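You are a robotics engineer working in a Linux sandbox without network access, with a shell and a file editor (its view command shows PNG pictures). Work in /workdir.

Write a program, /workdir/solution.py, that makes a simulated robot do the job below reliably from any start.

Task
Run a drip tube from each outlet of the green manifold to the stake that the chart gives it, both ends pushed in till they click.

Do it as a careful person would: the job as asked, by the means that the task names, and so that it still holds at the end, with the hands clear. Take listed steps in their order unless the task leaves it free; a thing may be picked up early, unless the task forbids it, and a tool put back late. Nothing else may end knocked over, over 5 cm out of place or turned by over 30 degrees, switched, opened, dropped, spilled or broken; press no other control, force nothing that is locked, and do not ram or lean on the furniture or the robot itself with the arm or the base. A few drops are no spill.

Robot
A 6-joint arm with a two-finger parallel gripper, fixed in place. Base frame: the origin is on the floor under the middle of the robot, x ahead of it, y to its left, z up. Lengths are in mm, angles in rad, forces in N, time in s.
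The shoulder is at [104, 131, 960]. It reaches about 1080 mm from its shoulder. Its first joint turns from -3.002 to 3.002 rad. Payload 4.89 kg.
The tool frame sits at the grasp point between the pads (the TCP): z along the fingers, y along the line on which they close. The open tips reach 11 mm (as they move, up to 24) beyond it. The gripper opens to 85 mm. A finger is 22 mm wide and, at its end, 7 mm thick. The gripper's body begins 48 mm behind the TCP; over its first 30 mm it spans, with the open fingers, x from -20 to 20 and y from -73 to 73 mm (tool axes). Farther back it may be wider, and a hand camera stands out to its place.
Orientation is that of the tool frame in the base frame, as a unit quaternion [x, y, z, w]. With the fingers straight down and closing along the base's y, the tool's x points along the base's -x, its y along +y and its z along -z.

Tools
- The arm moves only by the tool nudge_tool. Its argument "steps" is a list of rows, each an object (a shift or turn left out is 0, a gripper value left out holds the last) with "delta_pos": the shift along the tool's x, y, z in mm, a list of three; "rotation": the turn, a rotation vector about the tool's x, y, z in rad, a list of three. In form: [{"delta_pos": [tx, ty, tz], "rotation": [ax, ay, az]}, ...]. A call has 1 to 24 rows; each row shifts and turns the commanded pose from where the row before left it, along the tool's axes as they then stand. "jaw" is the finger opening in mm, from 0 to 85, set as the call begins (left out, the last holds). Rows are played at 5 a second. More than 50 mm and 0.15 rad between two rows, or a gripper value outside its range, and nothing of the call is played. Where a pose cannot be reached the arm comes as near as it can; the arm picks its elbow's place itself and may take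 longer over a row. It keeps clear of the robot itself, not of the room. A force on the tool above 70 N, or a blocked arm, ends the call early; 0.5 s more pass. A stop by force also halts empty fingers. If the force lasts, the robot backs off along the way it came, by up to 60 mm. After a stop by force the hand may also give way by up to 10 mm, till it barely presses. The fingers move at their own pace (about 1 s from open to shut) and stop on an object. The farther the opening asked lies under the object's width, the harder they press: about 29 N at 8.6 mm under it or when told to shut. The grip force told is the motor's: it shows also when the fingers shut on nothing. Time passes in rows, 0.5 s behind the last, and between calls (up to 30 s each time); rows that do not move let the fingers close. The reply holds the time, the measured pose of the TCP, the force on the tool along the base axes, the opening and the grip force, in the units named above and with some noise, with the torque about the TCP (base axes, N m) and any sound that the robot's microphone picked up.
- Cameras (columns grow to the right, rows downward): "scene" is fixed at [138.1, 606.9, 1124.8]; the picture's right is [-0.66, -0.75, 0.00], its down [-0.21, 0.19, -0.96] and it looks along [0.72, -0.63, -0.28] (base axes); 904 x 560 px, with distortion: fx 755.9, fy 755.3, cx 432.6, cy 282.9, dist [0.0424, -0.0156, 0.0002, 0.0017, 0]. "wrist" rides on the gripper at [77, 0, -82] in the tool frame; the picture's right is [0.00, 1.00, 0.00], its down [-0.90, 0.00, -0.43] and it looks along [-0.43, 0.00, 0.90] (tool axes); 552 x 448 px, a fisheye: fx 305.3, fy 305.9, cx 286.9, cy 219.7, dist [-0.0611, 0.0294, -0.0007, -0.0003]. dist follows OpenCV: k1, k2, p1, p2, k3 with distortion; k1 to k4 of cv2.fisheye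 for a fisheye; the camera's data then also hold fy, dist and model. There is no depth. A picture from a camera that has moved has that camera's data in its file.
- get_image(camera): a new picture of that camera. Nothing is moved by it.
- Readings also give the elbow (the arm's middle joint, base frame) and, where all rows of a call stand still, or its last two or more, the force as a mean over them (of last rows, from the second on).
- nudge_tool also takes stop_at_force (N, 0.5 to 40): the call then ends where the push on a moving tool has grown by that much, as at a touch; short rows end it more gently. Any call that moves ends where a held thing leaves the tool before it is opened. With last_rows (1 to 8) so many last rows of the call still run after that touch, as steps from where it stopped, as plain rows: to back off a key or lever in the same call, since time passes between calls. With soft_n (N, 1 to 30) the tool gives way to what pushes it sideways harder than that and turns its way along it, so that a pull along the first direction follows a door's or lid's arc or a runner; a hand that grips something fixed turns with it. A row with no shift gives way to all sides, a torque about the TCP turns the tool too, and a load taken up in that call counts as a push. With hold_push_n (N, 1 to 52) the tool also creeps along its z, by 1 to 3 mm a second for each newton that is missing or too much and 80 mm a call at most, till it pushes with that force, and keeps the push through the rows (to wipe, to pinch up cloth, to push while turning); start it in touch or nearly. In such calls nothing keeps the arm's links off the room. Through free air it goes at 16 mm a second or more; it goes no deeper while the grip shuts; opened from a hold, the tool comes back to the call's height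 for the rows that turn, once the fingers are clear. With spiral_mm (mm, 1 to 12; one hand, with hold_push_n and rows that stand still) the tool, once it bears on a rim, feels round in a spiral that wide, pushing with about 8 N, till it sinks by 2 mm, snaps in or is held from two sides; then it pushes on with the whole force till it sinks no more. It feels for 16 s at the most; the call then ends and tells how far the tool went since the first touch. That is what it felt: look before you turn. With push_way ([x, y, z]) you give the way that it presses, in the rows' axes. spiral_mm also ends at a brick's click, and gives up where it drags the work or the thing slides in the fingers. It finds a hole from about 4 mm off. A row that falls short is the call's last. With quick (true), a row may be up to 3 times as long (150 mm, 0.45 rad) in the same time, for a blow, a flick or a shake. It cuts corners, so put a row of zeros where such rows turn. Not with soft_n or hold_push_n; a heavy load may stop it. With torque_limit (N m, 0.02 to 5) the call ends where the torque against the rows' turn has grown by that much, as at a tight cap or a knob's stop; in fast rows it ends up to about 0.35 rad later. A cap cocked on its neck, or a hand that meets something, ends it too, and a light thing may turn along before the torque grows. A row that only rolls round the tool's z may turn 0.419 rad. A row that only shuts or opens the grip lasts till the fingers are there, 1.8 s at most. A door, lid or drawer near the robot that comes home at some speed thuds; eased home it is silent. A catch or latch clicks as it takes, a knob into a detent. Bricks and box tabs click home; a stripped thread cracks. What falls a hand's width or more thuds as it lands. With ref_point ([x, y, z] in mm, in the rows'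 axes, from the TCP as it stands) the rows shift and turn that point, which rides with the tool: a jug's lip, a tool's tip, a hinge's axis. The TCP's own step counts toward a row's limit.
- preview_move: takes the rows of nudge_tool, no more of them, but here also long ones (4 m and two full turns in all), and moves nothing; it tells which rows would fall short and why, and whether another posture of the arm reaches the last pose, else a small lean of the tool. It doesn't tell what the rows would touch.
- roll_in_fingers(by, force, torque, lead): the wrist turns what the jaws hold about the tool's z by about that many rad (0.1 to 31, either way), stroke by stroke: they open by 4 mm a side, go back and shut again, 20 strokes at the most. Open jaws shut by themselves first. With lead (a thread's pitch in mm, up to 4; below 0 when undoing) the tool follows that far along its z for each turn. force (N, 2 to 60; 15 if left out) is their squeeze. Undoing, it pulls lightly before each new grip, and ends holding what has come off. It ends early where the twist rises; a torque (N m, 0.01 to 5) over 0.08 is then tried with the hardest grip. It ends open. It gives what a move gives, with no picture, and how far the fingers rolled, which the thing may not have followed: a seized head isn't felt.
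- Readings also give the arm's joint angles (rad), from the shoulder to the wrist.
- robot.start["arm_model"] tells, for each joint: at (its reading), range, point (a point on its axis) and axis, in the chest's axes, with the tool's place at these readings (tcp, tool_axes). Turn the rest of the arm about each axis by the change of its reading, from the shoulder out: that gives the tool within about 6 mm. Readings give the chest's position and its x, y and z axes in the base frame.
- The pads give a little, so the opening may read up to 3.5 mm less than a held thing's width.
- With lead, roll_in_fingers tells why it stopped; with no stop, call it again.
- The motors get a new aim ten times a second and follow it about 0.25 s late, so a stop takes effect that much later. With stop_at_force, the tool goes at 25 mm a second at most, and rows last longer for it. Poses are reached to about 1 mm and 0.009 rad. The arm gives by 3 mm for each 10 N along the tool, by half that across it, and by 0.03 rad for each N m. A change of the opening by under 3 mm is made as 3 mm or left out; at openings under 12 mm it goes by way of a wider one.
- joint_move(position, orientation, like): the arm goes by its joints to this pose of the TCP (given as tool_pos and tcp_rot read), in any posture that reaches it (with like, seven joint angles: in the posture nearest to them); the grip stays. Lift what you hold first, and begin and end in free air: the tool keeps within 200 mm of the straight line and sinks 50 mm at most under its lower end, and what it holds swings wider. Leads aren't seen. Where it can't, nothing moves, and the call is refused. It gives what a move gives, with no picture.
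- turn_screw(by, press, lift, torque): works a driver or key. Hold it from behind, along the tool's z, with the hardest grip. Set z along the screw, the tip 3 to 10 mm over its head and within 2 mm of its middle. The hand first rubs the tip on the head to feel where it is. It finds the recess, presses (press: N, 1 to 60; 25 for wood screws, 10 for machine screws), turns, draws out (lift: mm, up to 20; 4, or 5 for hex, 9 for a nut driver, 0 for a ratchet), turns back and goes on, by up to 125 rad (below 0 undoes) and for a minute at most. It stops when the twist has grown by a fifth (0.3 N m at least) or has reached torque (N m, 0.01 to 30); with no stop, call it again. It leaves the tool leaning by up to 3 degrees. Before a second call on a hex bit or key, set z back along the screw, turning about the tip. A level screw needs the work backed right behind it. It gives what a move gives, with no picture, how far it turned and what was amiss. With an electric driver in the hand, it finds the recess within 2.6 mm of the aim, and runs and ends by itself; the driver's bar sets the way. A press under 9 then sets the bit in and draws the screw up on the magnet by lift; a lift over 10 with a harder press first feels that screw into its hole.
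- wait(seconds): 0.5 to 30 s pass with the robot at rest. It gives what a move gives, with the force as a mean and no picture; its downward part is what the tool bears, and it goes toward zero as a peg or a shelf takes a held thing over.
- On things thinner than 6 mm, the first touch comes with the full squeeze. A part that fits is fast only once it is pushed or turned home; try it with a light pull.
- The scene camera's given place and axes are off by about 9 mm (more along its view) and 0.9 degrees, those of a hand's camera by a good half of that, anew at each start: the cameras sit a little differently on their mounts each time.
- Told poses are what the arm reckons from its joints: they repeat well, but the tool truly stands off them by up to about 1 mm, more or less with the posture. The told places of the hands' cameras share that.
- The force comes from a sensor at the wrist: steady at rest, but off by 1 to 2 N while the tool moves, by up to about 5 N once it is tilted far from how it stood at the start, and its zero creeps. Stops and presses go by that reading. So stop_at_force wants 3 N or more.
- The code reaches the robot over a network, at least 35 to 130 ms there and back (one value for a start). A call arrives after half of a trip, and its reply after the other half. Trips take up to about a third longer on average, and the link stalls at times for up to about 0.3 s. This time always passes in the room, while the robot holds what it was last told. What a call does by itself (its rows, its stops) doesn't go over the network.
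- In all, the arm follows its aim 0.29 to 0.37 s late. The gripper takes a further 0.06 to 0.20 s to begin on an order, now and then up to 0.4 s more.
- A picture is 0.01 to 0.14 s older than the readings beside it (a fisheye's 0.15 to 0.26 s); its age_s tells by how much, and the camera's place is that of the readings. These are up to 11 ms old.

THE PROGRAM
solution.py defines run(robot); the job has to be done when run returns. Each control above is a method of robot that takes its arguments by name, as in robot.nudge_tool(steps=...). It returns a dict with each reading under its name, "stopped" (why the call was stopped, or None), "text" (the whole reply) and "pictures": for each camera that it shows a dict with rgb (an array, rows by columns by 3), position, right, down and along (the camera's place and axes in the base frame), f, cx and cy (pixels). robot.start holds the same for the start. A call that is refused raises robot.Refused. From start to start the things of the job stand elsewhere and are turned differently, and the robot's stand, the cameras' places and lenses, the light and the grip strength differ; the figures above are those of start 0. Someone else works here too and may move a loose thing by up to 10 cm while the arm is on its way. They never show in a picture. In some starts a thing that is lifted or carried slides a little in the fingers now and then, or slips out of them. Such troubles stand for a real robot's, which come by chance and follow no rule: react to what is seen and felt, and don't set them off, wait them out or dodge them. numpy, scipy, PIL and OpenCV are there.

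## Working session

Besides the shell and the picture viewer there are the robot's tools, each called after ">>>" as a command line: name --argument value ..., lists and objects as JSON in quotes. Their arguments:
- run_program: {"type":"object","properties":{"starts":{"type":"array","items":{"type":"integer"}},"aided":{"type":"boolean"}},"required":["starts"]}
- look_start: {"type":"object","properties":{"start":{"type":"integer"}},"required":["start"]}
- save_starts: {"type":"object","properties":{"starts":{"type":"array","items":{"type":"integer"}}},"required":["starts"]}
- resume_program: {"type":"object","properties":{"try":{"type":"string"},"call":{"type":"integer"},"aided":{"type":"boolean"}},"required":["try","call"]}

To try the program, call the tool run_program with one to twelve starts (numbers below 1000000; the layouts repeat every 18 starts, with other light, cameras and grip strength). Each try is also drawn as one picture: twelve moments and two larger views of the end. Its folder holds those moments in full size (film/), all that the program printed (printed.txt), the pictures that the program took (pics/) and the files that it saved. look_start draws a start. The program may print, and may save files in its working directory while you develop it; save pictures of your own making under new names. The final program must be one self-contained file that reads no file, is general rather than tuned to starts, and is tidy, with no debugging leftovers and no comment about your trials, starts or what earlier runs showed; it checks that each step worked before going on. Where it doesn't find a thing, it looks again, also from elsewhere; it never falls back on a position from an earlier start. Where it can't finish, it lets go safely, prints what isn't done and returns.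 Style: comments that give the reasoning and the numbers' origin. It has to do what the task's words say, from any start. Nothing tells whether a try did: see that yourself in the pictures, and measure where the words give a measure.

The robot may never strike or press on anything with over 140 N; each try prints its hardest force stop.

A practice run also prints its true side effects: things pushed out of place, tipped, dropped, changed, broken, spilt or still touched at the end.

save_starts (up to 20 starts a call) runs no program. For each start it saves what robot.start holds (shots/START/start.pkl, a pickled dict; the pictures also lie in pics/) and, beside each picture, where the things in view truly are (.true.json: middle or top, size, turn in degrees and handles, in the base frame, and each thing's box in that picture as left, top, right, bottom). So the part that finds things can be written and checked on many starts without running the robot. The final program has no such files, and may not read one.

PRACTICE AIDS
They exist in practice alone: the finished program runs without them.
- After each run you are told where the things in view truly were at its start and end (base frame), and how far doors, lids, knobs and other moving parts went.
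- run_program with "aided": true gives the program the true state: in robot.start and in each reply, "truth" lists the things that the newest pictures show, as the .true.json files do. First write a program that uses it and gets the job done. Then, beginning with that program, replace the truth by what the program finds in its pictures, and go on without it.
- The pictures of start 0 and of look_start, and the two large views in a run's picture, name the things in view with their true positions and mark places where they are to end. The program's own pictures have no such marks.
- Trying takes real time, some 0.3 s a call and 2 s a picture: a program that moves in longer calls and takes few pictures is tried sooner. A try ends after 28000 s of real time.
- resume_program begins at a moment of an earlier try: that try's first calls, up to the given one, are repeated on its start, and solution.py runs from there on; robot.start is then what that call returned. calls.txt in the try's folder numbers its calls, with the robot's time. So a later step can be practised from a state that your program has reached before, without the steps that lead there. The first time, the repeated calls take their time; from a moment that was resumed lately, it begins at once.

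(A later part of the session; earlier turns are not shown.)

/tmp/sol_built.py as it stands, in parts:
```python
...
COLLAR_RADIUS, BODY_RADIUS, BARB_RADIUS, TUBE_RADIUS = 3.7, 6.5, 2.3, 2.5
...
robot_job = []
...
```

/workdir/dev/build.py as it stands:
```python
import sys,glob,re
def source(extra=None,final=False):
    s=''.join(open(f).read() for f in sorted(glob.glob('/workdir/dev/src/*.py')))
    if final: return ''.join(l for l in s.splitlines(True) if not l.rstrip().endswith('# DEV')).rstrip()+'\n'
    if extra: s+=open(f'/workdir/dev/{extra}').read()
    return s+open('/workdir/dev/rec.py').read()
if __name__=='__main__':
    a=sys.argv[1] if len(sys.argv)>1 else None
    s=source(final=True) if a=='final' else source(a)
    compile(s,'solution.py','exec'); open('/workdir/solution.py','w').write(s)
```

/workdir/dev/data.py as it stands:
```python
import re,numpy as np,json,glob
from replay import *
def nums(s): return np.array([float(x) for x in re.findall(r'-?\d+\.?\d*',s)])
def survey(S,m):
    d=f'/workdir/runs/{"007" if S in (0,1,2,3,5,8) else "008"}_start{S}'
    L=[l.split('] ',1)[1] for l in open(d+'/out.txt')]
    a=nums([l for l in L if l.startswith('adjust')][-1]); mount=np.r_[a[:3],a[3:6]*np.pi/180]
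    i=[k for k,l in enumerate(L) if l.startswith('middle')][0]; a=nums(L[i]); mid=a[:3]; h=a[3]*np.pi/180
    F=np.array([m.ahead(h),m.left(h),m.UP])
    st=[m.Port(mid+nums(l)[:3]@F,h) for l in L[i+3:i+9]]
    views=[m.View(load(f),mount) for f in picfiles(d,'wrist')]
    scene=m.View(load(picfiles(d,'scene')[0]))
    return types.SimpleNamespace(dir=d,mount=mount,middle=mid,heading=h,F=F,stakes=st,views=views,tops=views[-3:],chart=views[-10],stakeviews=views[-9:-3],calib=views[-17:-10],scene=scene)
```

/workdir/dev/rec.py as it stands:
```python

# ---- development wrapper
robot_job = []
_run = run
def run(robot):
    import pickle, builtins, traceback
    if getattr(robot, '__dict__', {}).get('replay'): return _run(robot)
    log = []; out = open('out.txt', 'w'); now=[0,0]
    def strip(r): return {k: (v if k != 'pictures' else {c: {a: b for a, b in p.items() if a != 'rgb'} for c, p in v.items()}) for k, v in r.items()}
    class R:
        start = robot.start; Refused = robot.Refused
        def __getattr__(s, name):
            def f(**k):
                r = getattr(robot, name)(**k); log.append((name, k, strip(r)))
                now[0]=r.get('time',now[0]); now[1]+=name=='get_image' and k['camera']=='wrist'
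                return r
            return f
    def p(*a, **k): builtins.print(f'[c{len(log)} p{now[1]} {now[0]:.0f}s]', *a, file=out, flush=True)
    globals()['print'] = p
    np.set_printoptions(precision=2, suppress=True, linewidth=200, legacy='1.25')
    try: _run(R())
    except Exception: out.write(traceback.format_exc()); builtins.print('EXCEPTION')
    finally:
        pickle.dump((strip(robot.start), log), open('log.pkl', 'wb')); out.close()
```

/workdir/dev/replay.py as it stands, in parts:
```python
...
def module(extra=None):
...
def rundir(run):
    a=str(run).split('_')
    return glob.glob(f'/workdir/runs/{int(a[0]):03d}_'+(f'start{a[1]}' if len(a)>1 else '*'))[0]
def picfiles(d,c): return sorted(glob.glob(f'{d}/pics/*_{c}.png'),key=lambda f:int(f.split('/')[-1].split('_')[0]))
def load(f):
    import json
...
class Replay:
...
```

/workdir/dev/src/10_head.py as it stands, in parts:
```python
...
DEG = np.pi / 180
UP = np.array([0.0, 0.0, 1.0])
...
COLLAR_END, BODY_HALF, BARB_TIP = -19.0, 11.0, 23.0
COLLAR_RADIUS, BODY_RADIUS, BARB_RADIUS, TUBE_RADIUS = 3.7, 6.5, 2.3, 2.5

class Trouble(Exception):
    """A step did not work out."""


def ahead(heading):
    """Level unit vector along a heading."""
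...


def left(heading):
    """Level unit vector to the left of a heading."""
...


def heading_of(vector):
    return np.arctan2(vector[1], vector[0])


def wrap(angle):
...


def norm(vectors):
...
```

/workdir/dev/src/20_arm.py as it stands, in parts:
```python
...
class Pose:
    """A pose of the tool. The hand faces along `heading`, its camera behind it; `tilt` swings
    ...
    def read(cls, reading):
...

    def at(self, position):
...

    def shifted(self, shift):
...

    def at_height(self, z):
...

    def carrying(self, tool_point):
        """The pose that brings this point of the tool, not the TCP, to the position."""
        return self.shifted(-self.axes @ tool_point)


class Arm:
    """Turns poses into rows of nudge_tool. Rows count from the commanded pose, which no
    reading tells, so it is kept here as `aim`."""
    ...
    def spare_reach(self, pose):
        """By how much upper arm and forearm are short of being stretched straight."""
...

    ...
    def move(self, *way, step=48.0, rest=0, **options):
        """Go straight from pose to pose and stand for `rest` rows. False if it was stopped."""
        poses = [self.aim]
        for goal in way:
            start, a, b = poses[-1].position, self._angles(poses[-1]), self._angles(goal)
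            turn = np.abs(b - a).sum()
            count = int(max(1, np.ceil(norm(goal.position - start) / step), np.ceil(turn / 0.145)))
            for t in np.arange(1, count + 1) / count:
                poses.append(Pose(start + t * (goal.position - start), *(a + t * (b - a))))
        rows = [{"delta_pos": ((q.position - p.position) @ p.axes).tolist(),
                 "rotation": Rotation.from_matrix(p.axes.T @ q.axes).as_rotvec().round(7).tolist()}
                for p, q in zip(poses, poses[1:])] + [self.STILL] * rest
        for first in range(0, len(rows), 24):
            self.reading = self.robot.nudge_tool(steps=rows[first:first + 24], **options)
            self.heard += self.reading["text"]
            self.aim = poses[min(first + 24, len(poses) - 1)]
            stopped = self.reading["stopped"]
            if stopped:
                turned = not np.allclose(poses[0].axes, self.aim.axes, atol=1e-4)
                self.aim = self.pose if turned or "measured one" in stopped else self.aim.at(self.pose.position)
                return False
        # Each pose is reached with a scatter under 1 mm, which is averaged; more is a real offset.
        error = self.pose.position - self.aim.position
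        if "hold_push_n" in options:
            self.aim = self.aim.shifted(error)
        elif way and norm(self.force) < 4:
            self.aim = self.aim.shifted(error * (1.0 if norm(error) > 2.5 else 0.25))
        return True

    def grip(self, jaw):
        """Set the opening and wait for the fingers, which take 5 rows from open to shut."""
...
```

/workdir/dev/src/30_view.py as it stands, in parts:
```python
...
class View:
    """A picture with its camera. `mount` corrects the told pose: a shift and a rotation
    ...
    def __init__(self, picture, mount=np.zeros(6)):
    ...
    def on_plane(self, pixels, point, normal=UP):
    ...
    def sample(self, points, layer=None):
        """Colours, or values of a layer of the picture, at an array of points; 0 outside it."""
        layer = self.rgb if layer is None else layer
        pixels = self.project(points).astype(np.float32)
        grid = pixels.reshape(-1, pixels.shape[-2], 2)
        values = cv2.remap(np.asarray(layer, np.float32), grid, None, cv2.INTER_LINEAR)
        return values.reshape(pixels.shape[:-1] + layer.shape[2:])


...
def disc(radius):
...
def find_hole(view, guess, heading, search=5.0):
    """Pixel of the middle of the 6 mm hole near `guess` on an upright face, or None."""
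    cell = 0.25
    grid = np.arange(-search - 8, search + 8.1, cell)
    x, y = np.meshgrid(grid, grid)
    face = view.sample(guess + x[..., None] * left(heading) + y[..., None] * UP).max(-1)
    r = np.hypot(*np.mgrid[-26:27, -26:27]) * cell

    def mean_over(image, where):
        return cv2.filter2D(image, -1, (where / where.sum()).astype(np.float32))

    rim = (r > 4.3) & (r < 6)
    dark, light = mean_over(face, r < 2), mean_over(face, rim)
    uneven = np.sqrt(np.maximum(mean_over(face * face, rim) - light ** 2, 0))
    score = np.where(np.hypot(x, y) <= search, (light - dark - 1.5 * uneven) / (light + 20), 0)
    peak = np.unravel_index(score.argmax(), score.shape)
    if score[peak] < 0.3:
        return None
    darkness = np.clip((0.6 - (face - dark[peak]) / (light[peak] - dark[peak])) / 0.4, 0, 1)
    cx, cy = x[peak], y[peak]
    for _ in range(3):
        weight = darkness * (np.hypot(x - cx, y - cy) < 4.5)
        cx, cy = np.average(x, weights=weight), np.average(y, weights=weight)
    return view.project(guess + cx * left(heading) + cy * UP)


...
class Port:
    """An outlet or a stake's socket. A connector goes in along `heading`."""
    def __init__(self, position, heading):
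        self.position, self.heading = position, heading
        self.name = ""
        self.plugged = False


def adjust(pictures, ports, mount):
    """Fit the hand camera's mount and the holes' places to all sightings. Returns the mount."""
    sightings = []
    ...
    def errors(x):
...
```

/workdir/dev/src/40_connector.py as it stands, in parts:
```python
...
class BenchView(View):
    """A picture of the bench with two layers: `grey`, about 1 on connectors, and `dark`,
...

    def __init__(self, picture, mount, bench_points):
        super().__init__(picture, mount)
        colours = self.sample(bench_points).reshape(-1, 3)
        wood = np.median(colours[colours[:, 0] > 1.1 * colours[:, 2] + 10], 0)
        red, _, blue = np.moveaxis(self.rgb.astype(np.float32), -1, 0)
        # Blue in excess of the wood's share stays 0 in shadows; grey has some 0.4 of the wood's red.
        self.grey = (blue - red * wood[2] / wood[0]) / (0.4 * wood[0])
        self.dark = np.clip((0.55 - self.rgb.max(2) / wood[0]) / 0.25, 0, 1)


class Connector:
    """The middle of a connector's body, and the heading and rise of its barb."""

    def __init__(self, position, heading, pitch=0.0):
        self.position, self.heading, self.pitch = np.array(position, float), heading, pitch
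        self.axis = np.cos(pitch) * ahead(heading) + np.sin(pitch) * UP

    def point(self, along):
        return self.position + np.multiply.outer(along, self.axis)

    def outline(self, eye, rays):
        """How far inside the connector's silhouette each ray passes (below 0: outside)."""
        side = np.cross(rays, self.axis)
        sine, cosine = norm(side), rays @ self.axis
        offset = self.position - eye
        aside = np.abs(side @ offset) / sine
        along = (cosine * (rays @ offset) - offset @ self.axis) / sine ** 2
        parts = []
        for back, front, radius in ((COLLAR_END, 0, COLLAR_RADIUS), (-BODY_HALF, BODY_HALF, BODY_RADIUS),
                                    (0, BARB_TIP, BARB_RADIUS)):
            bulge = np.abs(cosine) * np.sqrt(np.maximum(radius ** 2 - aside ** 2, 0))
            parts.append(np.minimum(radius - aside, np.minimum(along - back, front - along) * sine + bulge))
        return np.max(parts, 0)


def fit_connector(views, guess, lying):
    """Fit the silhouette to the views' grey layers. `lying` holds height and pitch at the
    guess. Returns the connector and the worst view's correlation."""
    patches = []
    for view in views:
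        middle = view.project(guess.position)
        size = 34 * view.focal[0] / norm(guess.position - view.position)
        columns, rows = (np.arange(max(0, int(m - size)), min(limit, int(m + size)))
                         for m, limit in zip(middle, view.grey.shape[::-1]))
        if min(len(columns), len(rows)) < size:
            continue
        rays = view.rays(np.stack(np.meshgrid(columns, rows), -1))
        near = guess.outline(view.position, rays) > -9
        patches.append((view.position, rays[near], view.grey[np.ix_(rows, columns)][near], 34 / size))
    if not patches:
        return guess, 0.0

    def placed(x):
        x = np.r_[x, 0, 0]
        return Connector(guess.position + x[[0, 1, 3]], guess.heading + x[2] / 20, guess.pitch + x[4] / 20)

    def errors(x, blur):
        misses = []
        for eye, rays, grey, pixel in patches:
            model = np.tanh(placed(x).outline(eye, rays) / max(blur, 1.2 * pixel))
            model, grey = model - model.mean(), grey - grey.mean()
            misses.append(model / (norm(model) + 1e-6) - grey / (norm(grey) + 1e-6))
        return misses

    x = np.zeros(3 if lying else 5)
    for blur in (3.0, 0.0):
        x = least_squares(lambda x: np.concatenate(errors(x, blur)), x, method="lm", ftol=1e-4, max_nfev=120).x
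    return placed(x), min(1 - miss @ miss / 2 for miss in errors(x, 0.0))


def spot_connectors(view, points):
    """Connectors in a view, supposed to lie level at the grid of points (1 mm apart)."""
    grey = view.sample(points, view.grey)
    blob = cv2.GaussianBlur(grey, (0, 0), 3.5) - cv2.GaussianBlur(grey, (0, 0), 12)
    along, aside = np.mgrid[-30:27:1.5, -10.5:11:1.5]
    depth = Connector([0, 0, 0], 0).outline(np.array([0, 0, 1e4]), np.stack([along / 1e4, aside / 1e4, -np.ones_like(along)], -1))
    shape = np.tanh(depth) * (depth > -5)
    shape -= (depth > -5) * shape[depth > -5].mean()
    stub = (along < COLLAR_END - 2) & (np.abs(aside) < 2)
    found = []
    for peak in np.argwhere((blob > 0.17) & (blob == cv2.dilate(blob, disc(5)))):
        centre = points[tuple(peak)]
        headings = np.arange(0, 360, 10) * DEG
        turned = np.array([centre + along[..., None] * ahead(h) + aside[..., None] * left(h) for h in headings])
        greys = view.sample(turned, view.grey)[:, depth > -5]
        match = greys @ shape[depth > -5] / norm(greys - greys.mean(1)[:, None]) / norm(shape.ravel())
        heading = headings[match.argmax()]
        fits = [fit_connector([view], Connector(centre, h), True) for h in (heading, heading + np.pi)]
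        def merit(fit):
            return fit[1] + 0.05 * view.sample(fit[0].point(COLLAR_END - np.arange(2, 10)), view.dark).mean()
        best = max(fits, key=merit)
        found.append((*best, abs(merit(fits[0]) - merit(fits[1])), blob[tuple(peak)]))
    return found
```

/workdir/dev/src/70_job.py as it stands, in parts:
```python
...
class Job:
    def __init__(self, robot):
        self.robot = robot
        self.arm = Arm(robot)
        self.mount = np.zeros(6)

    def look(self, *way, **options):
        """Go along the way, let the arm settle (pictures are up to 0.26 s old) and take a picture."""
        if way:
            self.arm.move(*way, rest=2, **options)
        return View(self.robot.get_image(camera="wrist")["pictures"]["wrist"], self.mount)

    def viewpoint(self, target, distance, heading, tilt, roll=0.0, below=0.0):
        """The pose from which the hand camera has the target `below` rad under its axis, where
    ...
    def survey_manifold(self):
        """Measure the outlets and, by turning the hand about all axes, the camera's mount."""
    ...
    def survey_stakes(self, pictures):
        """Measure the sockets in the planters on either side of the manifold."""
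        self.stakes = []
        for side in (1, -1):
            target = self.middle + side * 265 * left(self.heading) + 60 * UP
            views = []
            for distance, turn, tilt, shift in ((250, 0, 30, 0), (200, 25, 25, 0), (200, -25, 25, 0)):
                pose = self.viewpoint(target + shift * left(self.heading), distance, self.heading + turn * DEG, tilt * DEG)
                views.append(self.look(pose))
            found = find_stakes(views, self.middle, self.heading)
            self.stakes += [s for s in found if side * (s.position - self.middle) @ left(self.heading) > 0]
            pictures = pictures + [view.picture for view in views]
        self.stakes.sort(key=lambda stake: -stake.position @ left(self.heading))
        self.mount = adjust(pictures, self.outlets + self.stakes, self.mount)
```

```bash
cd /workdir/dev; python3 - <<'EOF'
s=open('src/10_head.py').read()
s=s.replace('''

class Trouble''','''
# The hand, measured in pictures: where the nearly shut fingers end along the tool's z, half
# their width, and the widest opening that is used.
FINGER_END, FINGER_HALF, JAW_OPEN = 23.4, 11.0, 22.0
# Its outline at that opening: height over the fingertips, front x, rear x, half span along y.
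HAND = np.array([(0, -11, 11, 19), (7, -11, 11, 24), (36, -11, 11, 25), (46, -14, 14, 43), (85, -19, 19, 64),
                 (101, -19, 19, 64), (103, -56, 100, 64), (150, -56, 100, 50)], float)


class Trouble''',1)
s=s.replace('''def heading_of(''','''def frame(heading):
    """Rows: ahead, left and up."""
    return np.array([ahead(heading), left(heading), UP])


def grid(*ranges):
    """All combinations of the values, as an array of points."""
    return np.stack(np.meshgrid(*ranges, indexing="ij"), -1).squeeze().astype(float)


def heading_of(''',1)
open('src/10_head.py','w').write(s)

s=open('src/30_view.py').read()
s=s.replace('''        grid = pixels.reshape(-1, pixels.shape[-2], 2)
        values = cv2.remap(np.asarray(layer, np.float32), grid, None, cv2.INTER_LINEAR)
''','''        values = cv2.remap(np.asarray(layer, np.float32), pixels.reshape(-1, pixels.shape[-2], 2), None, cv2.INTER_LINEAR)
''')
s=s.replace('''    grid = np.arange(-search - 8, search + 8.1, cell)
    x, y = np.meshgrid(grid, grid)
''','''    x, y = np.meshgrid(*[np.arange(-search - 8, search + 8.1, cell)] * 2)
''')
s=s.replace('''        self.plugged = False
''','''        self.plugged = False

    def point(self, inward, leftward=0.0, upward=0.0):
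        return self.position + np.array([inward, leftward, upward]) @ frame(self.heading)
''')
open('src/30_view.py','w').write(s)

s=open('src/20_arm.py').read()
s=s.replace('''self.heard += self.reading["text"]''','''self.heard += self.reading.get("heard", "")''')
s=s.replace('''        return self.shifted(-self.axes @ tool_point)
''','''        return self.shifted(-self.axes @ tool_point)

    def point(self, tool_points):
        return self.position + np.asarray(tool_points) @ self.axes.T
''')
open('src/20_arm.py','w').write(s)

s=open('src/40_connector.py').read()
s=s.replace('''        self.dark = np.clip((0.55 - self.rgb.max(2) / wood[0]) / 0.25, 0, 1)
''','''        self.dark = np.clip((0.6 - self.rgb.max(2) / wood[0]) / 0.3, 0, 1).astype(np.float32)
        self.clear = clear

    def sees(self, points):
        """Whether points are in the picture, beside the hand, and near enough to show a tube."""
        return (self.sample(points, self.clear) > 0.99) & (norm(points - self.position) < 540)
''').replace("def __init__(self, picture, mount, bench_points):","def __init__(self, picture, mount, bench_points, clear):")
s=s.replace('''class Connector:''','''def beside_hand(view, pose):
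    """A layer for all pictures of the hand camera: 0 where the hand hides the room, else 1."""
    rays = view.rays(grid(*map(np.arange, view.rgb.shape[:2]))[..., ::-1]) @ pose.axes
    eye = (view.position - pose.position) @ pose.axes
    hit = eye + rays * (FINGER_HALF - eye[0]) / np.minimum(rays[..., :1], -1e-3)
    span = np.interp(FINGER_END + 4 - hit[..., 2], HAND[:, 0], 1.2 * HAND[:, 3], left=-1)
    return (np.abs(hit[..., 1]) > span).astype(np.float32)


class Connector:''')
s=s[:s.index('def spot_connectors')]+'''def spot_connectors(views, points):
    """Connectors that the first view shows over a grid of points (1 mm apart, at the height of
    a lying one's axis). The other views tell whether they lie or are propped up."""
    view = views[0]
    grey = view.sample(points, view.grey)
    blob = (cv2.GaussianBlur(grey, (0, 0), 3.5) - cv2.GaussianBlur(grey, (0, 0), 12)) * view.sees(points)
    found = []
    for peak in np.argwhere((blob > 0.2) & (blob == cv2.dilate(blob, disc(5)))):
        centre = points[tuple(peak)]
        others = sorted((v for v in views[1:] if v.sees(centre[None])[0]), key=lambda v: norm(v.position - centre))[:2]
        if not others:
            continue
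        heights = np.arange(0, 110, 2.0)
        ray = centre + np.outer(heights, view.position - centre) / (view.position - centre)[2]
        agreement = np.min([ndimage.uniform_filter1d(v.sample(ray, v.grey), 7) for v in others], 0)
        centre = ray[np.argmax(np.minimum(agreement, 0.7) - heights / 400)]
        spokes = centre + np.array([np.outer(np.arange(-18, 19), ahead(h * DEG)) for h in range(0, 180, 10)])
        heading = 10 * DEG * np.minimum(view.sample(spokes, view.grey), 0.6).sum(1).argmax()
        fits = [fit_connector([view], Connector(centre, h), True) for h in (heading, heading + np.pi)]
        # The barb is thinner than the collar, and the tube leaves from the collar.
        best = max(fits, key=lambda c: c.match + 0.08 * view.sample(c.point(COLLAR_END - np.arange(2, 10)), view.dark).mean())
        if best.match > 0.55:
            found.append(fit_connector([view] + others, best, False))
    return found


'''
s=s.replace('''        self.axis = np.cos(pitch)''','''        self.match = 0.0
        self.axis = np.cos(pitch)''')
s=s.replace("        return guess, 0.0\n","        return Connector(guess.position, guess.heading, guess.pitch)\n")
s=s.replace('''    return placed(x), min(1 - miss @ miss / 2 for miss in errors(x, 0.0))
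''','''    connector = placed(x)
    connector.match = np.mean([1 - miss @ miss / 2 for miss in errors(x, 0.0)])
    return connector
''').replace("guess. Returns the connector and the worst view's correlation.","guess. The result's `match` is the mean correlation.")
s=s.replace('''        if min(len(columns), len(rows)) < size:
            continue
''','''        if not view.sees(guess.position[None])[0]:
            continue
''').replace("rays) > -9","rays) > -6")
open('src/40_connector.py','w').write(s)

s=open('src/70_job.py').read()
s=s.replace("self.arm.move(*way, rest=2, **options)","self.arm.move(*way, rest=6, **options)")
s=s.replace('''            for distance, turn, tilt, shift in ((250, 0, 30, 0), (200, 25, 25, 0), (200, -25, 25, 0)):
                pose = self.viewpoint(target + shift * left(self.heading), distance, self.heading + turn * DEG, tilt * DEG)
                views.append(self.look(pose))
''','''            for distance, turn, tilt in ((250, 0, 30), (200, 25, 25), (200, -25, 25), (210, 0, 10)):
                views.append(self.look(self.viewpoint(target, distance, self.heading + turn * DEG, tilt * DEG)))
''')
s=s.rstrip()+'''
        for row in (self.stakes[:3], self.stakes[3:]):
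            for stake in row:
                stake.heading = heading_of(row[0].position - row[-1].position) - np.pi / 2

    def place(self, local):
        """Points given as (toward the manifold, to the left, up) from the bench under its face."""
        return [*self.middle[:2], self.bench] + np.asarray(local, float) @ frame(self.heading)

    def local(self, points):
        return (points - self.place([0, 0, 0])) @ frame(self.heading).T

    def room(self, points):
        """Distance of points from the manifold, planters, stakes, plants and seated connectors."""
        manifold = Port(self.middle, self.heading)
        boxes = [(manifold, (0, -115, -60), (60, 115, 14)), (manifold, (9, -115, -60), (200, 115, 47))]
        for stake in self.stakes:
            boxes += [(stake, (-20, -42, -120), (90, 42, -26)), (stake, (0, -14, -30), (26, 14, 14)),
                      (stake, (20, -36, -30), (80, 36, 14))]
        boxes += [(port, (-32, -7, -7), (0, 7, 7)) for port in self.outlets + self.stakes if port.plugged]
        distances = []
        for port, low, high in boxes:
            local = (points - port.position) @ frame(port.heading).T
            distances.append(np.maximum(low - local, local - high).max(-1))
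        return np.min(distances, 0)

    def hand_room(self, pose):
        """The hand's least distance from those things on its way straight down to a pose."""
        heights = np.arange(0, HAND[-1, 0], 5)
        front, rear, span = (np.interp(heights, HAND[:, 0], column) for column in HAND.T[1:])
        across, along = grid(np.linspace(0, 1, 7), np.linspace(-1, 1, 11)).reshape(-1, 2).T[..., None]
        hand = np.stack(np.broadcast_arrays(front + across * (rear - front), along * span, FINGER_END - heights), -1)
        return self.room(pose.point(hand)).min()

    def look_down(self, *way):
        view = self.look(*way, jaw=JAW_OPEN)
        if self.clear is None:
            self.clear = beside_hand(view, self.arm.pose)
        wood = self.place(grid(range(-290, -40, 10), range(-550, 550, 10), 0))
        return BenchView(view.picture, self.mount, wood, self.clear)

    def map_bench(self):
        """Five views of the bench, from two depths by turns so that every tube shows parallax."""
        stations = [(340, 0), (170, 22), (0, 0), (-170, 22), (-340, 0)]
        if self.local(self.arm.aim.position)[1] < 0:
            stations.reverse()
        self.rise()
        self.views = [self.look_down(self.viewpoint(self.place([-165, v, 0]), 350, self.heading, tilt * DEG, below=15 * DEG))
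                      for v, tilt in stations]
        found = []
        for view, (v, _) in zip(self.views, stations):
            strip = range(v - (280 if v < -300 else 130), v + (280 if v > 300 else 130))
            points = self.place(grid(range(-340, 70), strip, BODY_RADIUS))
            found += spot_connectors([view] + [other for other in self.views if other is not view], points)
        self.loose = []
        for connector in sorted(found, key=lambda c: -c.match):
            if (connector.match > 0.55 and self.room(connector.position) > 2
                    and all(norm(connector.position - other.position) > 9 for other in self.loose)):
                self.loose.append(connector)
        print("map", [(*self.local(c.position).round().astype(int), round(wrap(c.heading - self.heading) / DEG), round(c.pitch / DEG), round(c.match, 2)) for c in self.loose])  # DEV

    def rise(self, height=165.0):
        """Go straight up until the fingertips clear the stakes, which are 115 mm high."""
        if self.arm.aim.position[2] < self.bench + height - 5:
            self.arm.move(self.arm.aim.at_height(self.bench + height), step=30)

    def tilt_for(self, position, heading):
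        """The least tilt that brings the fingertips to a place."""
        for tilt in np.arange(4, 40) * DEG:
            if self.arm.spare_reach(Pose(position, heading, tilt).carrying(seat(tilt))) > 12:
                break
        return tilt

    def occupied(self, points):
        """From 0 to 1: whether all views that see a point show a tube or a connector there."""
        return np.min([np.where(view.sees(points), view.sample(points, np.maximum(view.dark, 2 * view.grey - 0.6)), 1)
                       for view in self.views], 0).clip(0, 1)

    def crowding(self, connector):
        """The area, in mm2, of other things where the fingers come down beside a connector."""
        beside = grid(np.arange(-17, 10, 2), np.r_[-21:-8:2, 9:22:2], np.r_[-4:40:3])
        return 4 * (self.occupied(connector.position + beside @ frame(connector.heading)).max(-1) > 0.5).sum()

    def grasp_pose(self, connector, tilt):
        return Pose(connector.position, connector.heading, np.clip(tilt + connector.pitch, 0, 40 * DEG)).carrying(seat(tilt))

    def inspect(self, connector):
        """Measure a connector from close by, in two views from either side of it."""
        pose = self.viewpoint(connector.position, 255, connector.heading, 0, below=15 * DEG)
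        views = [self.look_down(self.viewpoint(connector.position + side * left(connector.heading), 255, connector.heading, 0, below=15 * DEG))
                 for side in (60, -60)]
        fit = fit_connector(views, connector, False)
        print("inspect", self.local(fit.position), round(fit.pitch / DEG, 1), round(fit.match, 2), fit.position - connector.position)  # DEV
        if fit.match < 0.5:
            raise Trouble("the connector is no longer where it was seen")
        if fit.position[2] < self.bench + BODY_RADIUS + 2.2 and abs(fit.pitch) < 5 * DEG:
            fit = fit_connector(views, Connector([*fit.position[:2], self.bench + BODY_RADIUS], fit.heading), True)
        return fit

    def take(self, connector, tilt):
        arm = self.arm
        connector = self.inspect(connector)
        pose = self.grasp_pose(connector, tilt)
        arm.move(pose.at_height(self.bench + 165))
        arm.move(pose.shifted(60 * UP), step=20)
        if not arm.move(pose.shifted(9 * UP), step=5, stop_at_force=6):
            raise Trouble("the hand met something on its way down")
        touched = not arm.move(pose.shifted(-3 * UP), step=1, stop_at_force=4)
        height = arm.pose.point([FINGER_HALF, 0, FINGER_END])[2] - self.bench
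        arm.move(arm.aim.shifted(1.0 * UP))
        arm.grip(0)
        held = (connector.position - arm.pose.position) @ arm.pose.axes
        print("take", touched, round(height, 1), arm.opening, held - seat(tilt), arm.force, round(tilt / DEG))  # DEV
        self.look()
        self.look(arm.aim.shifted(30 * UP), step=10)
        if abs(arm.opening - 2 * BODY_RADIUS) > 1.5:
            raise Trouble("the connector is not in the fingers")
        return (held + BARB_TIP * np.array([-np.cos(tilt), 0, np.sin(tilt)])) * [1, 0, 1]

    def glide(self, goal, rows, arch=0.0):
        """Move with a smooth start and stop, so that a hanging tube does not swing."""
        start = self.arm.aim
        way = []
        for t in (1 - np.cos(np.linspace(0, np.pi, rows + 1)[1:])) / 2:
            way.append(Pose(start.position + t * (goal.position - start.position) + 4 * t * (1 - t) * arch * UP,
                            start.heading + t * wrap(goal.heading - start.heading), start.tilt + t * (goal.tilt - start.tilt)))
        self.arm.move(*way)
        print("glide", self.arm.opening, self.arm.force, self.arm.heard, norm(self.arm.pose.position - goal.position).round(1))  # DEV
        self.robot.get_image(camera="scene")  # DEV
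        if self.arm.opening < 2 * BODY_RADIUS - 3:
            raise Trouble("the connector slipped out of the fingers")

    def lay(self, connector, outlet, side, tip, tilt):
        u, v, _ = self.local(connector.point(-380))
        hang = Pose(self.place([np.clip(u, -200, -130), np.clip(v, -350, 350), 500]), self.heading, 60 * DEG)
        self.glide(hang, 24, 60)
        v = self.local(outlet.position)[1] + side * 380
        self.glide(hang.at(self.place([-200, v, 490])), 24)
        self.glide(Pose(outlet.point(-40, -side * 45, 45), outlet.heading, tilt).carrying(tip), 24, 20)

    def plug(self, port, side, tip, tilt):
        arm = self.arm

        def pose(*offset):
            return Pose(port.point(*offset), port.heading, tilt).carrying(tip)

        def state():
            return (frame(port.heading) @ (arm.pose.point(tip) - port.position)).round(1), (frame(port.heading) @ (arm.force - zero)).round(1)

        view = self.look(pose(-40, -side * 45, 45))
        pixel = find_hole(view, port.position, port.heading, 9)
        if pixel is not None:
            print("hole", view.on_plane(pixel, port.position) - port.position)  # DEV
            port.position = view.on_plane(pixel, port.position)
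        else:
            print("NO HOLE")
        self.look(pose(-9, 0, 30), pose(-7), step=15)
        zero = arm.force
        if arm.opening < 2 * BODY_RADIUS - 3:
            raise Trouble("the connector slipped out of the fingers")
        arm.heard = ""
        ok = arm.move(pose(6), step=1, stop_at_force=5)
        log = [state()]
        if not ok and log[0][0][0] < 2.5:
            print("MISSED", log)
            arm.move(pose(-7))
            raise Trouble("missed the hole")
        for depth in np.arange(9, 24, 1.0):
            arm.move(pose(depth))
            log.append(state())
            if arm.heard:
                break
        print("plug", port.name, arm.heard, depth, log[0], log[-1], [(a[0], b[0]) for a, b in log])  # DEV
        port.plugged = "snap" in arm.heard
        if port in self.stakes and port.plugged:  # DEV
            arm.move(pose(depth + 4), step=1, rest=2)  # DEV
            print("slide", state())  # DEV
        arm.move(arm.aim.at(arm.pose.position))
        arm.grip(JAW_OPEN)
        self.look(arm.aim.shifted(50 * UP - 3 * ahead(port.heading)), step=15)

    def put_down(self):
        self.arm.grip(JAW_OPEN)
        self.rise()


def seat(tilt):
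    """Where the middle of a held connector belongs, in the tool frame: the fingertips' rear
    corner 0.7 mm over the bench as it is picked up, their front corner 4 mm behind its face."""
    along, up = np.array([-np.cos(tilt), 0, np.sin(tilt)]), np.array([-np.sin(tilt), 0, -np.cos(tilt)])
    return (along * (along @ [-FINGER_HALF, 0, FINGER_END] + 4 - BODY_HALF)
            + up * (up @ [FINGER_HALF, 0, FINGER_END] + BODY_RADIUS - 0.7))


'''
s=s.replace("        self.mount = np.zeros(6)\n","        self.mount = np.zeros(6)\n        self.clear = None\n")
open('src/70_job.py','w').write(s)
EOF
cat > exp_lay.py <<'EOF'
def run(robot):
    job = Job(robot); arm=job.arm
    robot_job.append(job)
    pictures = job.survey_manifold()
    job.survey_stakes(pictures)
    for s,n in zip(job.stakes,'red yellow blue white purple orange'.split()): s.name=n
    print(job.middle,job.heading/DEG,[job.local(s.position).round(1) for s in job.stakes])
    lines=[(job.outlets[i],job.stakes[j]) for i,j in ((0,1),(5,5),(1,0),(4,4),(3,2),(2,3))]
    job.map_bench()
    for outlet,stake in lines:
        side=np.sign(job.local(stake.position)[1])
        try:
            def cost(c):
                t=job.tilt_for(c.position,c.heading)
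                return job.crowding(c)+1000*(job.hand_room(job.grasp_pose(c,t))<4)-0.1*job.local(c.position)[0]+5*abs(c.position[2]-job.bench-7.5)+300*(c.match<0.8)
            c=min(job.loose,key=cost); print('A',job.local(c.position),cost(c))
            tilt=max(job.tilt_for(c.position,c.heading),job.tilt_for(outlet.position,outlet.heading))
            tip=job.take(c,tilt)
            job.lay(c,outlet,side,tip,tilt)
            job.plug(outlet,side,tip,tilt)
            before=job.loose
            job.map_bench()
            goal=job.place([-215,job.local(outlet.position)[1]+side*340,6])
            c=min(job.loose,key=lambda c:norm(c.position-goal)+200*(min(norm(c.position-b.position) for b in before)<10)+300*(c.match<0.7))
            print('B',job.local(c.position),job.local(c.position)-job.local(goal),round(wrap(c.heading-job.heading)/DEG),cost(c))
            if cost(c)>1000: raise Trouble('B not graspable')
            tilt=max(job.tilt_for(c.position,c.heading),job.tilt_for(stake.position,stake.heading))
            tip=job.take(c,tilt)
            job.glide(Pose(stake.point(-40,side*45,45),stake.heading,tilt).carrying(tip),20,40)
            job.plug(stake,-side,tip,tilt)
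        except Trouble as t:
            print('TROUBLE',t); job.put_down()
        job.map_bench()
EOF
python3 build.py exp_lay.py
cat > /tmp/t1.py <<'EOF'
import sys,time; sys.path.insert(0,'/workdir/dev')
from data import *
m=module('exp_lay.py')
st,log=pickle.load(open(rundir(9)+'/log.pkl','rb'))
fs=picfiles(rundir(9),'wrist')
mount=np.r_[-1.54,-.34,-.14,np.radians([-.21,-.6,.22])]
v=m.View(load(fs[25]),mount); pose=m.Pose.read(log[63][2])
cl=m.beside_hand(v,pose)
im=v.rgb.copy(); im[cl==0,0]+=60
cv2.imwrite('/tmp/o.png',im[::-1,::-1,::-1])
s=survey(17,m)
job=m.Job(Replay(9)); job.mount=s.mount; job.middle=s.middle; job.heading=s.heading; job.bench=s.middle[2]-40; job.stakes=s.stakes; job.outlets=[]; job.clear=cl
it=iter([s.tops[i] for i in (0,1,1,1,2)]); job.look=lambda *a,**k: next(it); job.rise=lambda:0
t=time.time(); job.map_bench(); print(time.time()-t)
for c in job.loose: print(job.local(c.position),job.crowding(c),job.hand_room(job.grasp_pose(c,.07)),job.tilt_for(c.position,c.heading))
print(time.time()-t, m.seat(.07))
EOF
python3 /tmp/t1.py
```

```text
map [(31, 222, -39, 77, 2, 0.97), (6, -221, -43, -52, 0, 0.97), (-38, -124, 8, -74, -10, 0.96), (-108, 329, 9, 94, -10, 0.96), (-90, -244, 8, -77, -10, 0.96), (-197, 228, 9, 105, -12, 0.95), (-77, 176, 8, 79, -12, 0.95), (-122, -280, 7, -94, -9, 0.95), (-166, 249, 8, 78, -10, 0.94), (-179, -310, 8, -96, -11, 0.94), (-185, -207, 8, -92, -9, 0.94), (-175, 131, 7, 115, -5, 0.94), (-30, -133, 97, -38, 6, 0.93), (-21, 147, 85, 41, 11, 0.92), (-49, 127, 136, -143, -23, 0.9), (-80, -100, 168, -35, 20, 0.88)]
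1.6748545169830322
[ 31.17 222.03 -39.43] 260 -37.53884474333508 0.06981317007977318
[   6.08 -221.18  -43.08] 40 -41.930411801198524 0.06981317007977318
[ -37.62 -124.08    7.56] 32 -8.602400856867213 0.06981317007977318
[-107.78  328.57    8.7 ] 88 21.98263868717389 0.06981317007977318
[ -90.18 -243.96    8.22] 68 7.787073460622999 0.06981317007977318
[-196.7   227.95    8.97] 76 93.38161826864885 0.06981317007977318
[-77.44 175.57   7.91] 308 6.970212954127305 0.06981317007977318
[-122.39 -279.58    7.35] 68 31.914427125271686 0.06981317007977318
[-166.29  249.4     8.2 ] 0 73.08814638699258 0.06981317007977318
[-178.67 -310.5     7.99] 4 85.5479188585601 0.06981317007977318
[-184.97 -206.52    7.65] 4 99.24856909698406 0.06981317007977318
[-174.93  131.09    6.98] 436 73.90845627795973 0.06981317007977318
[ -30.34 -132.7    96.77] 652 16.290298616160385 0.06981317007977318
[-20.81 146.83  85.06] 616 3.16779164350055 0.06981317007977318
[-48.55 127.38 136.16] 784 38.60210874336306 0.06981317007977318
[ -80.1  -100.42  167.83] 708 74.051543762937 0.06981317007977318
1.7540173530578613 [-4.32  0.   18.66]
```

View /tmp/o.png

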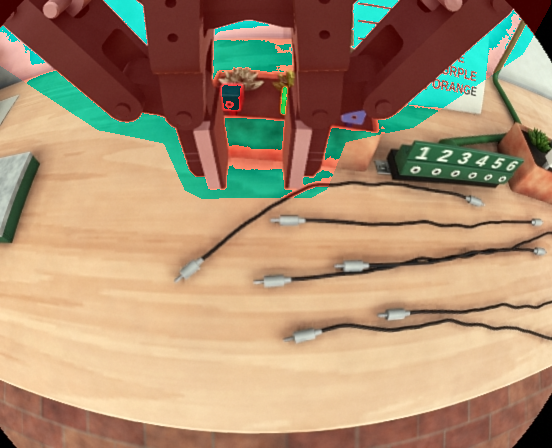

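```bash
cd /workdir/dev; python3 - <<'EOF'
s=open('src/40_connector.py').read()
s=s.replace("    return (np.abs(hit[..., 1]) > span).astype(np.float32)","    in_circle = rays @ (view.axes[:, 2] @ pose.axes) > np.cos(54 * DEG)\n    return ((np.abs(hit[..., 1]) > span) & in_circle).astype(np.float32)")
s=s.replace("FINGER_END + 4 - hit[..., 2], HAND[:, 0], 1.2 * HAND[:, 3]","FINGER_END + 3 - hit[..., 2], HAND[:, 0], 1.1 * HAND[:, 3]")
open('src/40_connector.py','w').write(s)
s=open('src/70_job.py').read()
s=s.replace("range(v - (280 if v < -300 else 130), v + (280 if v > 300 else 130))","range(v - 280, v + 280)")
s=s.replace("self.place([-165, v, 0]), 350, self.heading, tilt * DEG, below=15 * DEG","self.place([-150, v, 0]), 350, self.heading, tilt * DEG, below=15 * DEG")
s=s.replace("stations = [(340, 0), (170, 22), (0, 0), (-170, 22), (-340, 0)]","stations = [(340, 16), (170, -8), (0, 16), (-170, -8), (-340, 16)]")
s=s.replace("view.sample(points, np.maximum(view.dark, 2 * view.grey - 0.6))","view.sample(points, view.dark)")
s=s.replace('''        return 4 * (self.occupied(connector.position + beside @ frame(connector.heading)).max(-1) > 0.5).sum()
''','''        points = connector.position + beside @ frame(connector.heading)
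        taken = self.occupied(points) > 0.5
        for other in self.loose:
            if 5 < norm(other.position - connector.position) < 60:
                taken |= other.distance(points) < 0
        return 4 * taken.any(-1).sum()
''')
s=s.replace('''        pose = self.viewpoint(connector.position, 255, connector.heading, 0, below=15 * DEG)
''','')
open('src/70_job.py','w').write(s)
s=open('src/40_connector.py').read()
s=s.replace('''    def outline(self''','''    def distance(self, points):
        """Roughly how far points are from its surface."""
        along = np.clip((points - self.position) @ self.axis, COLLAR_END, BARB_TIP)
        return norm(points - self.point(along)) - np.where(np.abs(along) < BODY_HALF, BODY_RADIUS, COLLAR_RADIUS)

    def outline(self''')
open('src/40_connector.py','w').write(s)
EOF
python3 build.py exp_lay.py; python3 /tmp/t1.py | tail -16 | cut -c1-60
```

```text
[-196.7   227.95    8.97] 24 93.38161826864885 0.06981317007
[-77.44 175.57   7.91] 288 6.970212954127305 0.0698131700797
[-122.39 -279.58    7.35] 0 31.914427125271686 0.06981317007
[-166.29  249.4     8.2 ] 0 73.08814638699258 0.069813170079
[-178.67 -310.5     7.99] 0 85.5479188585601 0.0698131700797
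[-184.97 -206.53    7.66] 4 99.23723537235897 0.069813170079
[-174.93  131.09    6.98] 436 73.90845627795973 0.0698131700
[ -30.34 -132.7    96.77] 536 16.290298616160385 0.069813170
[-20.81 146.83  85.06] 600 3.16779164350055 0.06981317007977
[-48.55 127.38 136.16] 696 38.60210874336306 0.0698131700797
[ -80.1  -100.42  167.83] 352 74.051543762937 0.069813170079
[ -13.41 -143.61   68.95] 548 -20.76483249822843 0.069813170
[-31.46 -77.02 111.95] 332 25.210585151927944 0.069813170079
[  92.65 -126.36  -78.51] 784 -51.74756814662385 0.069813170
[-55.06 -67.96 138.81] 524 51.06611964522847 0.0698131700797
4.372293710708618 [-4.32  0.   18.66]
```

>>> run_program --starts '[0,2,9,17]'

```text
start 0: the program ran to its end; ended at 753 s after 446 calls; force stops 1, the hardest at 75 N; side effects: dl trough left was pushed out of place; picture: runs/011_start0/film.png
truly, at the start (base frame, mm): drip tube middle [715.0, -48.0, 739.0]; tube connector middle [726.0, 183.0, 743.0], turned 9.0 degrees; tube connector middle [700.0, -278.0, 743.0], turned -180.0 degrees; drip tube middle [694.0, 64.0, 739.0]; tube connector middle [706.0, 291.0, 743.0], turned -167.0 degrees; tube connector middle [643.0, -161.0, 743.0], turned -13.0 degrees; drip tube middle [807.0, 2.0, 743.0]; tube connector middle [787.0, 232.0, 743.0], turned -166.0 degrees; tube connector middle [836.0, -226.0, 743.0], turned -2.0 degrees; drip tube middle [880.0, 228.0, 739.0]; tube connector middle [776.0, 421.0, 743.0], turned -145.0 degrees; tube connector middle [888.0, 5.0, 743.0], turned -9.0 degrees; drip tube middle [794.0, 95.0, 739.0]; tube connector middle [768.0, 325.0, 743.0], turned 19.0 degrees; tube connector middle [801.0, -135.0, 743.0], turned 131.0 degrees; drip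 tube middle [849.0, 76.0, 739.0]
truly, at the end (base frame, mm): drip tube middle [631.0, -19.0, 739.0]; tube connector middle [688.0, 198.0, 743.0], turned -16.0 degrees; tube connector middle [664.0, -237.0, 743.0], turned -150.0 degrees; drip tube middle [798.0, -130.0, 745.0]; tube connector middle [903.0, 25.0, 776.0], turned 70.0 degrees; tube connector middle [793.0, -352.0, 743.0], turned -180.0 degrees; drip tube middle [715.0, -55.0, 800.0]; tube connector middle [880.0, 69.0, 751.0], turned 39.0 degrees; tube connector middle [616.0, -235.0, 746.0], turned 57.0 degrees; drip tube middle [827.0, -13.0, 804.0]; tube connector middle [849.0, -141.0, 743.0], turned 1.0 degrees; tube connector middle [818.0, -94.0, 846.0], turned 132.0 degrees; drip tube middle [801.0, -163.0, 765.0]; tube connector middle [905.0, -47.0, 776.0], turned -17.0 degrees; tube connector middle [882.0, -295.0, 837.0], turned -115.0 degrees; drip tube middle [801.0, 16.0, 777.0]

start 2: the program ran to its end; ended at 786 s after 468 calls; force stops 0; side effects: none; picture: runs/011_start2/film.png
truly, at the start (base frame, mm): drip tube middle [643.0, -141.0, 735.0]; tube connector middle [624.0, 87.0, 737.0], turned -172.0 degrees; tube connector middle [675.0, -370.0, 737.0], turned 2.0 degrees; drip tube middle [631.0, -57.0, 734.0]; tube connector middle [574.0, 162.0, 737.0], turned -170.0 degrees; tube connector middle [619.0, -283.0, 737.0], turned 147.0 degrees; drip tube middle [729.0, -147.0, 735.0]; tube connector middle [668.0, 73.0, 737.0], turned -141.0 degrees; tube connector middle [738.0, -374.0, 737.0], turned -4.0 degrees; drip tube middle [715.0, 21.0, 734.0]; tube connector middle [721.0, 252.0, 737.0], turned 35.0 degrees; tube connector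 middle [710.0, -210.0, 737.0], turned 82.0 degrees; drip tube middle [741.0, -35.0, 736.0]; tube connector middle [768.0, 193.0, 737.0], turned 172.0 degrees; tube connector middle [761.0, -261.0, 737.0], turned 13.0 degrees; drip tube middle [761.0, 50.0, 735.0]
truly, at the end (base frame, mm): drip tube middle [731.0, -256.0, 767.0]; tube connector middle [818.0, -381.0, 832.0], turned 87.0 degrees; tube connector middle [835.0, -130.0, 770.0], turned 91.0 degrees; drip tube middle [747.0, 159.0, 788.0]; tube connector middle [842.0, 296.0, 832.0], turned -81.0 degrees; tube connector middle [846.0, 14.0, 770.0], turned -116.0 degrees; drip tube middle [721.0, -129.0, 771.0]; tube connector middle [844.0, -22.0, 770.0], turned 64.0 degrees; tube connector middle [807.0, -237.0, 831.0], turned -111.0 degrees; drip tube middle [721.0, -76.0, 751.0]; tube connector middle [710.0, -291.0, 738.0], turned 141.0 degrees; tube connector middle [848.0, 50.0, 770.0], turned -117.0 degrees; drip tube middle [747.0, -36.0, 734.0]; tube connector middle [768.0, 194.0, 737.0], turned 157.0 degrees; tube connector middle [759.0, -265.0, 737.0], turned 24.0 degrees; drip tube middle [760.0, 53.0, 735.0]

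start 9: the program ran to its end; ended at 818 s after 447 calls; force stops 0; side effects: none; picture: runs/011_start9/film.png
truly, at the start (base frame, mm): drip tube middle [624.0, 13.0, 744.0]; tube connector middle [587.0, 236.0, 748.0], turned -175.0 degrees; tube connector middle [569.0, -195.0, 748.0], turned -49.0 degrees; drip tube middle [607.0, 164.0, 746.0]; tube connector middle [651.0, 390.0, 748.0], turned -8.0 degrees; tube connector middle [557.0, -61.0, 748.0], turned 144.0 degrees; drip tube middle [718.0, -2.0, 747.0]; tube connector middle [787.0, 215.0, 748.0], turned -21.0 degrees; tube connector middle [642.0, -202.0, 749.0], turned -170.0 degrees; drip tube middle [706.0, 122.0, 746.0]; tube connector middle [736.0, 351.0, 748.0], turned -9.0 degrees; tube connector middle [672.0, -105.0, 747.0], turned 159.0 degrees; drip tube middle [714.0, 31.0, 744.0]; tube connector middle [697.0, 258.0, 747.0], turned -11.0 degrees; tube connector middle [722.0, -198.0, 748.0], turned -178.0 degrees; drip tube middle [773.0, 93.0, 744.0]
truly, at the end (base frame, mm): drip tube middle [626.0, -43.0, 745.0]; tube connector middle [577.0, -257.0, 748.0], turned -3.0 degrees; tube connector middle [780.0, 100.0, 748.0], turned -16.0 degrees; drip tube middle [668.0, -88.0, 756.0]; tube connector middle [793.0, 12.0, 781.0], turned 81.0 degrees; tube connector middle [746.0, -247.0, 749.0], turned -87.0 degrees; drip tube middle [699.0, 16.0, 745.0]; tube connector middle [791.0, 222.0, 748.0], turned -39.0 degrees; tube connector middle [660.0, -194.0, 748.0], turned -167.0 degrees; drip tube middle [686.0, -148.0, 779.0]; tube connector middle [794.0, -24.0, 781.0], turned -83.0 degrees; tube connector middle [779.0, -256.0, 843.0], turned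 -89.0 degrees; drip tube middle [706.0, 258.0, 757.0]; tube connector middle [793.0, 121.0, 781.0], turned -90.0 degrees; tube connector middle [809.0, 425.0, 748.0], turned 115.0 degrees; drip tube middle [713.0, 252.0, 778.0]

start 17: the program ran to its end; ended at 818 s after 464 calls; force stops 0; side effects: none; picture: runs/011_start17/film.png
truly, at the start (base frame, mm): drip tube middle [742.0, 141.0, 744.0]; tube connector middle [688.0, 366.0, 746.0], turned 16.0 degrees; tube connector middle [801.0, -82.0, 746.0], turned -158.0 degrees; drip tube middle [645.0, 51.0, 743.0]; tube connector middle [637.0, 281.0, 746.0], turned 74.0 degrees; tube connector middle [662.0, -179.0, 746.0], turned 147.0 degrees; drip tube middle [689.0, -56.0, 743.0]; tube connector middle [638.0, 162.0, 746.0], turned 35.0 degrees; tube connector middle [678.0, -282.0, 746.0], turned -1.0 degrees; drip tube middle [701.0, 46.0, 745.0]; tube connector middle [608.0, 257.0, 746.0], turned -83.0 degrees; tube connector middle [820.0, -147.0, 746.0], turned -11.0 degrees; drip tube middle [763.0, 16.0, 743.0]; tube connector middle [807.0, 240.0, 746.0], turned 163.0 degrees; tube connector middle [760.0, -207.0, 746.0], turned 138.0 degrees; drip tube middle [733.0, -14.0, 746.0]
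truly, at the end (base frame, mm): drip tube middle [586.0, 128.0, 740.0]; tube connector middle [807.0, 135.0, 779.0], turned -78.0 degrees; tube connector middle [422.0, 127.0, 612.0], turned 170.0 degrees; drip tube middle [704.0, 117.0, 785.0]; tube connector middle [818.0, 27.0, 779.0], turned 9.0 degrees; tube connector middle [810.0, 223.0, 841.0], turned 103.0 degrees; drip tube middle [720.0, -53.0, 785.0]; tube connector middle [838.0, -146.0, 841.0], turned 93.0 degrees; tube connector middle [814.0, 63.0, 779.0], turned 103.0 degrees; drip tube middle [715.0, 47.0, 744.0]; tube connector middle [526.0, 161.0, 747.0], turned 31.0 degrees; tube connector middle [826.0, -142.0, 746.0], turned -180.0 degrees; drip tube middle [603.0, 181.0, 743.0]; tube connector middle [535.0, 401.0, 746.0], turned 14.0 degrees; tube connector middle [709.0, -22.0, 746.0], turned -148.0 degrees; drip tube middle [729.0, -129.0, 777.0]
```

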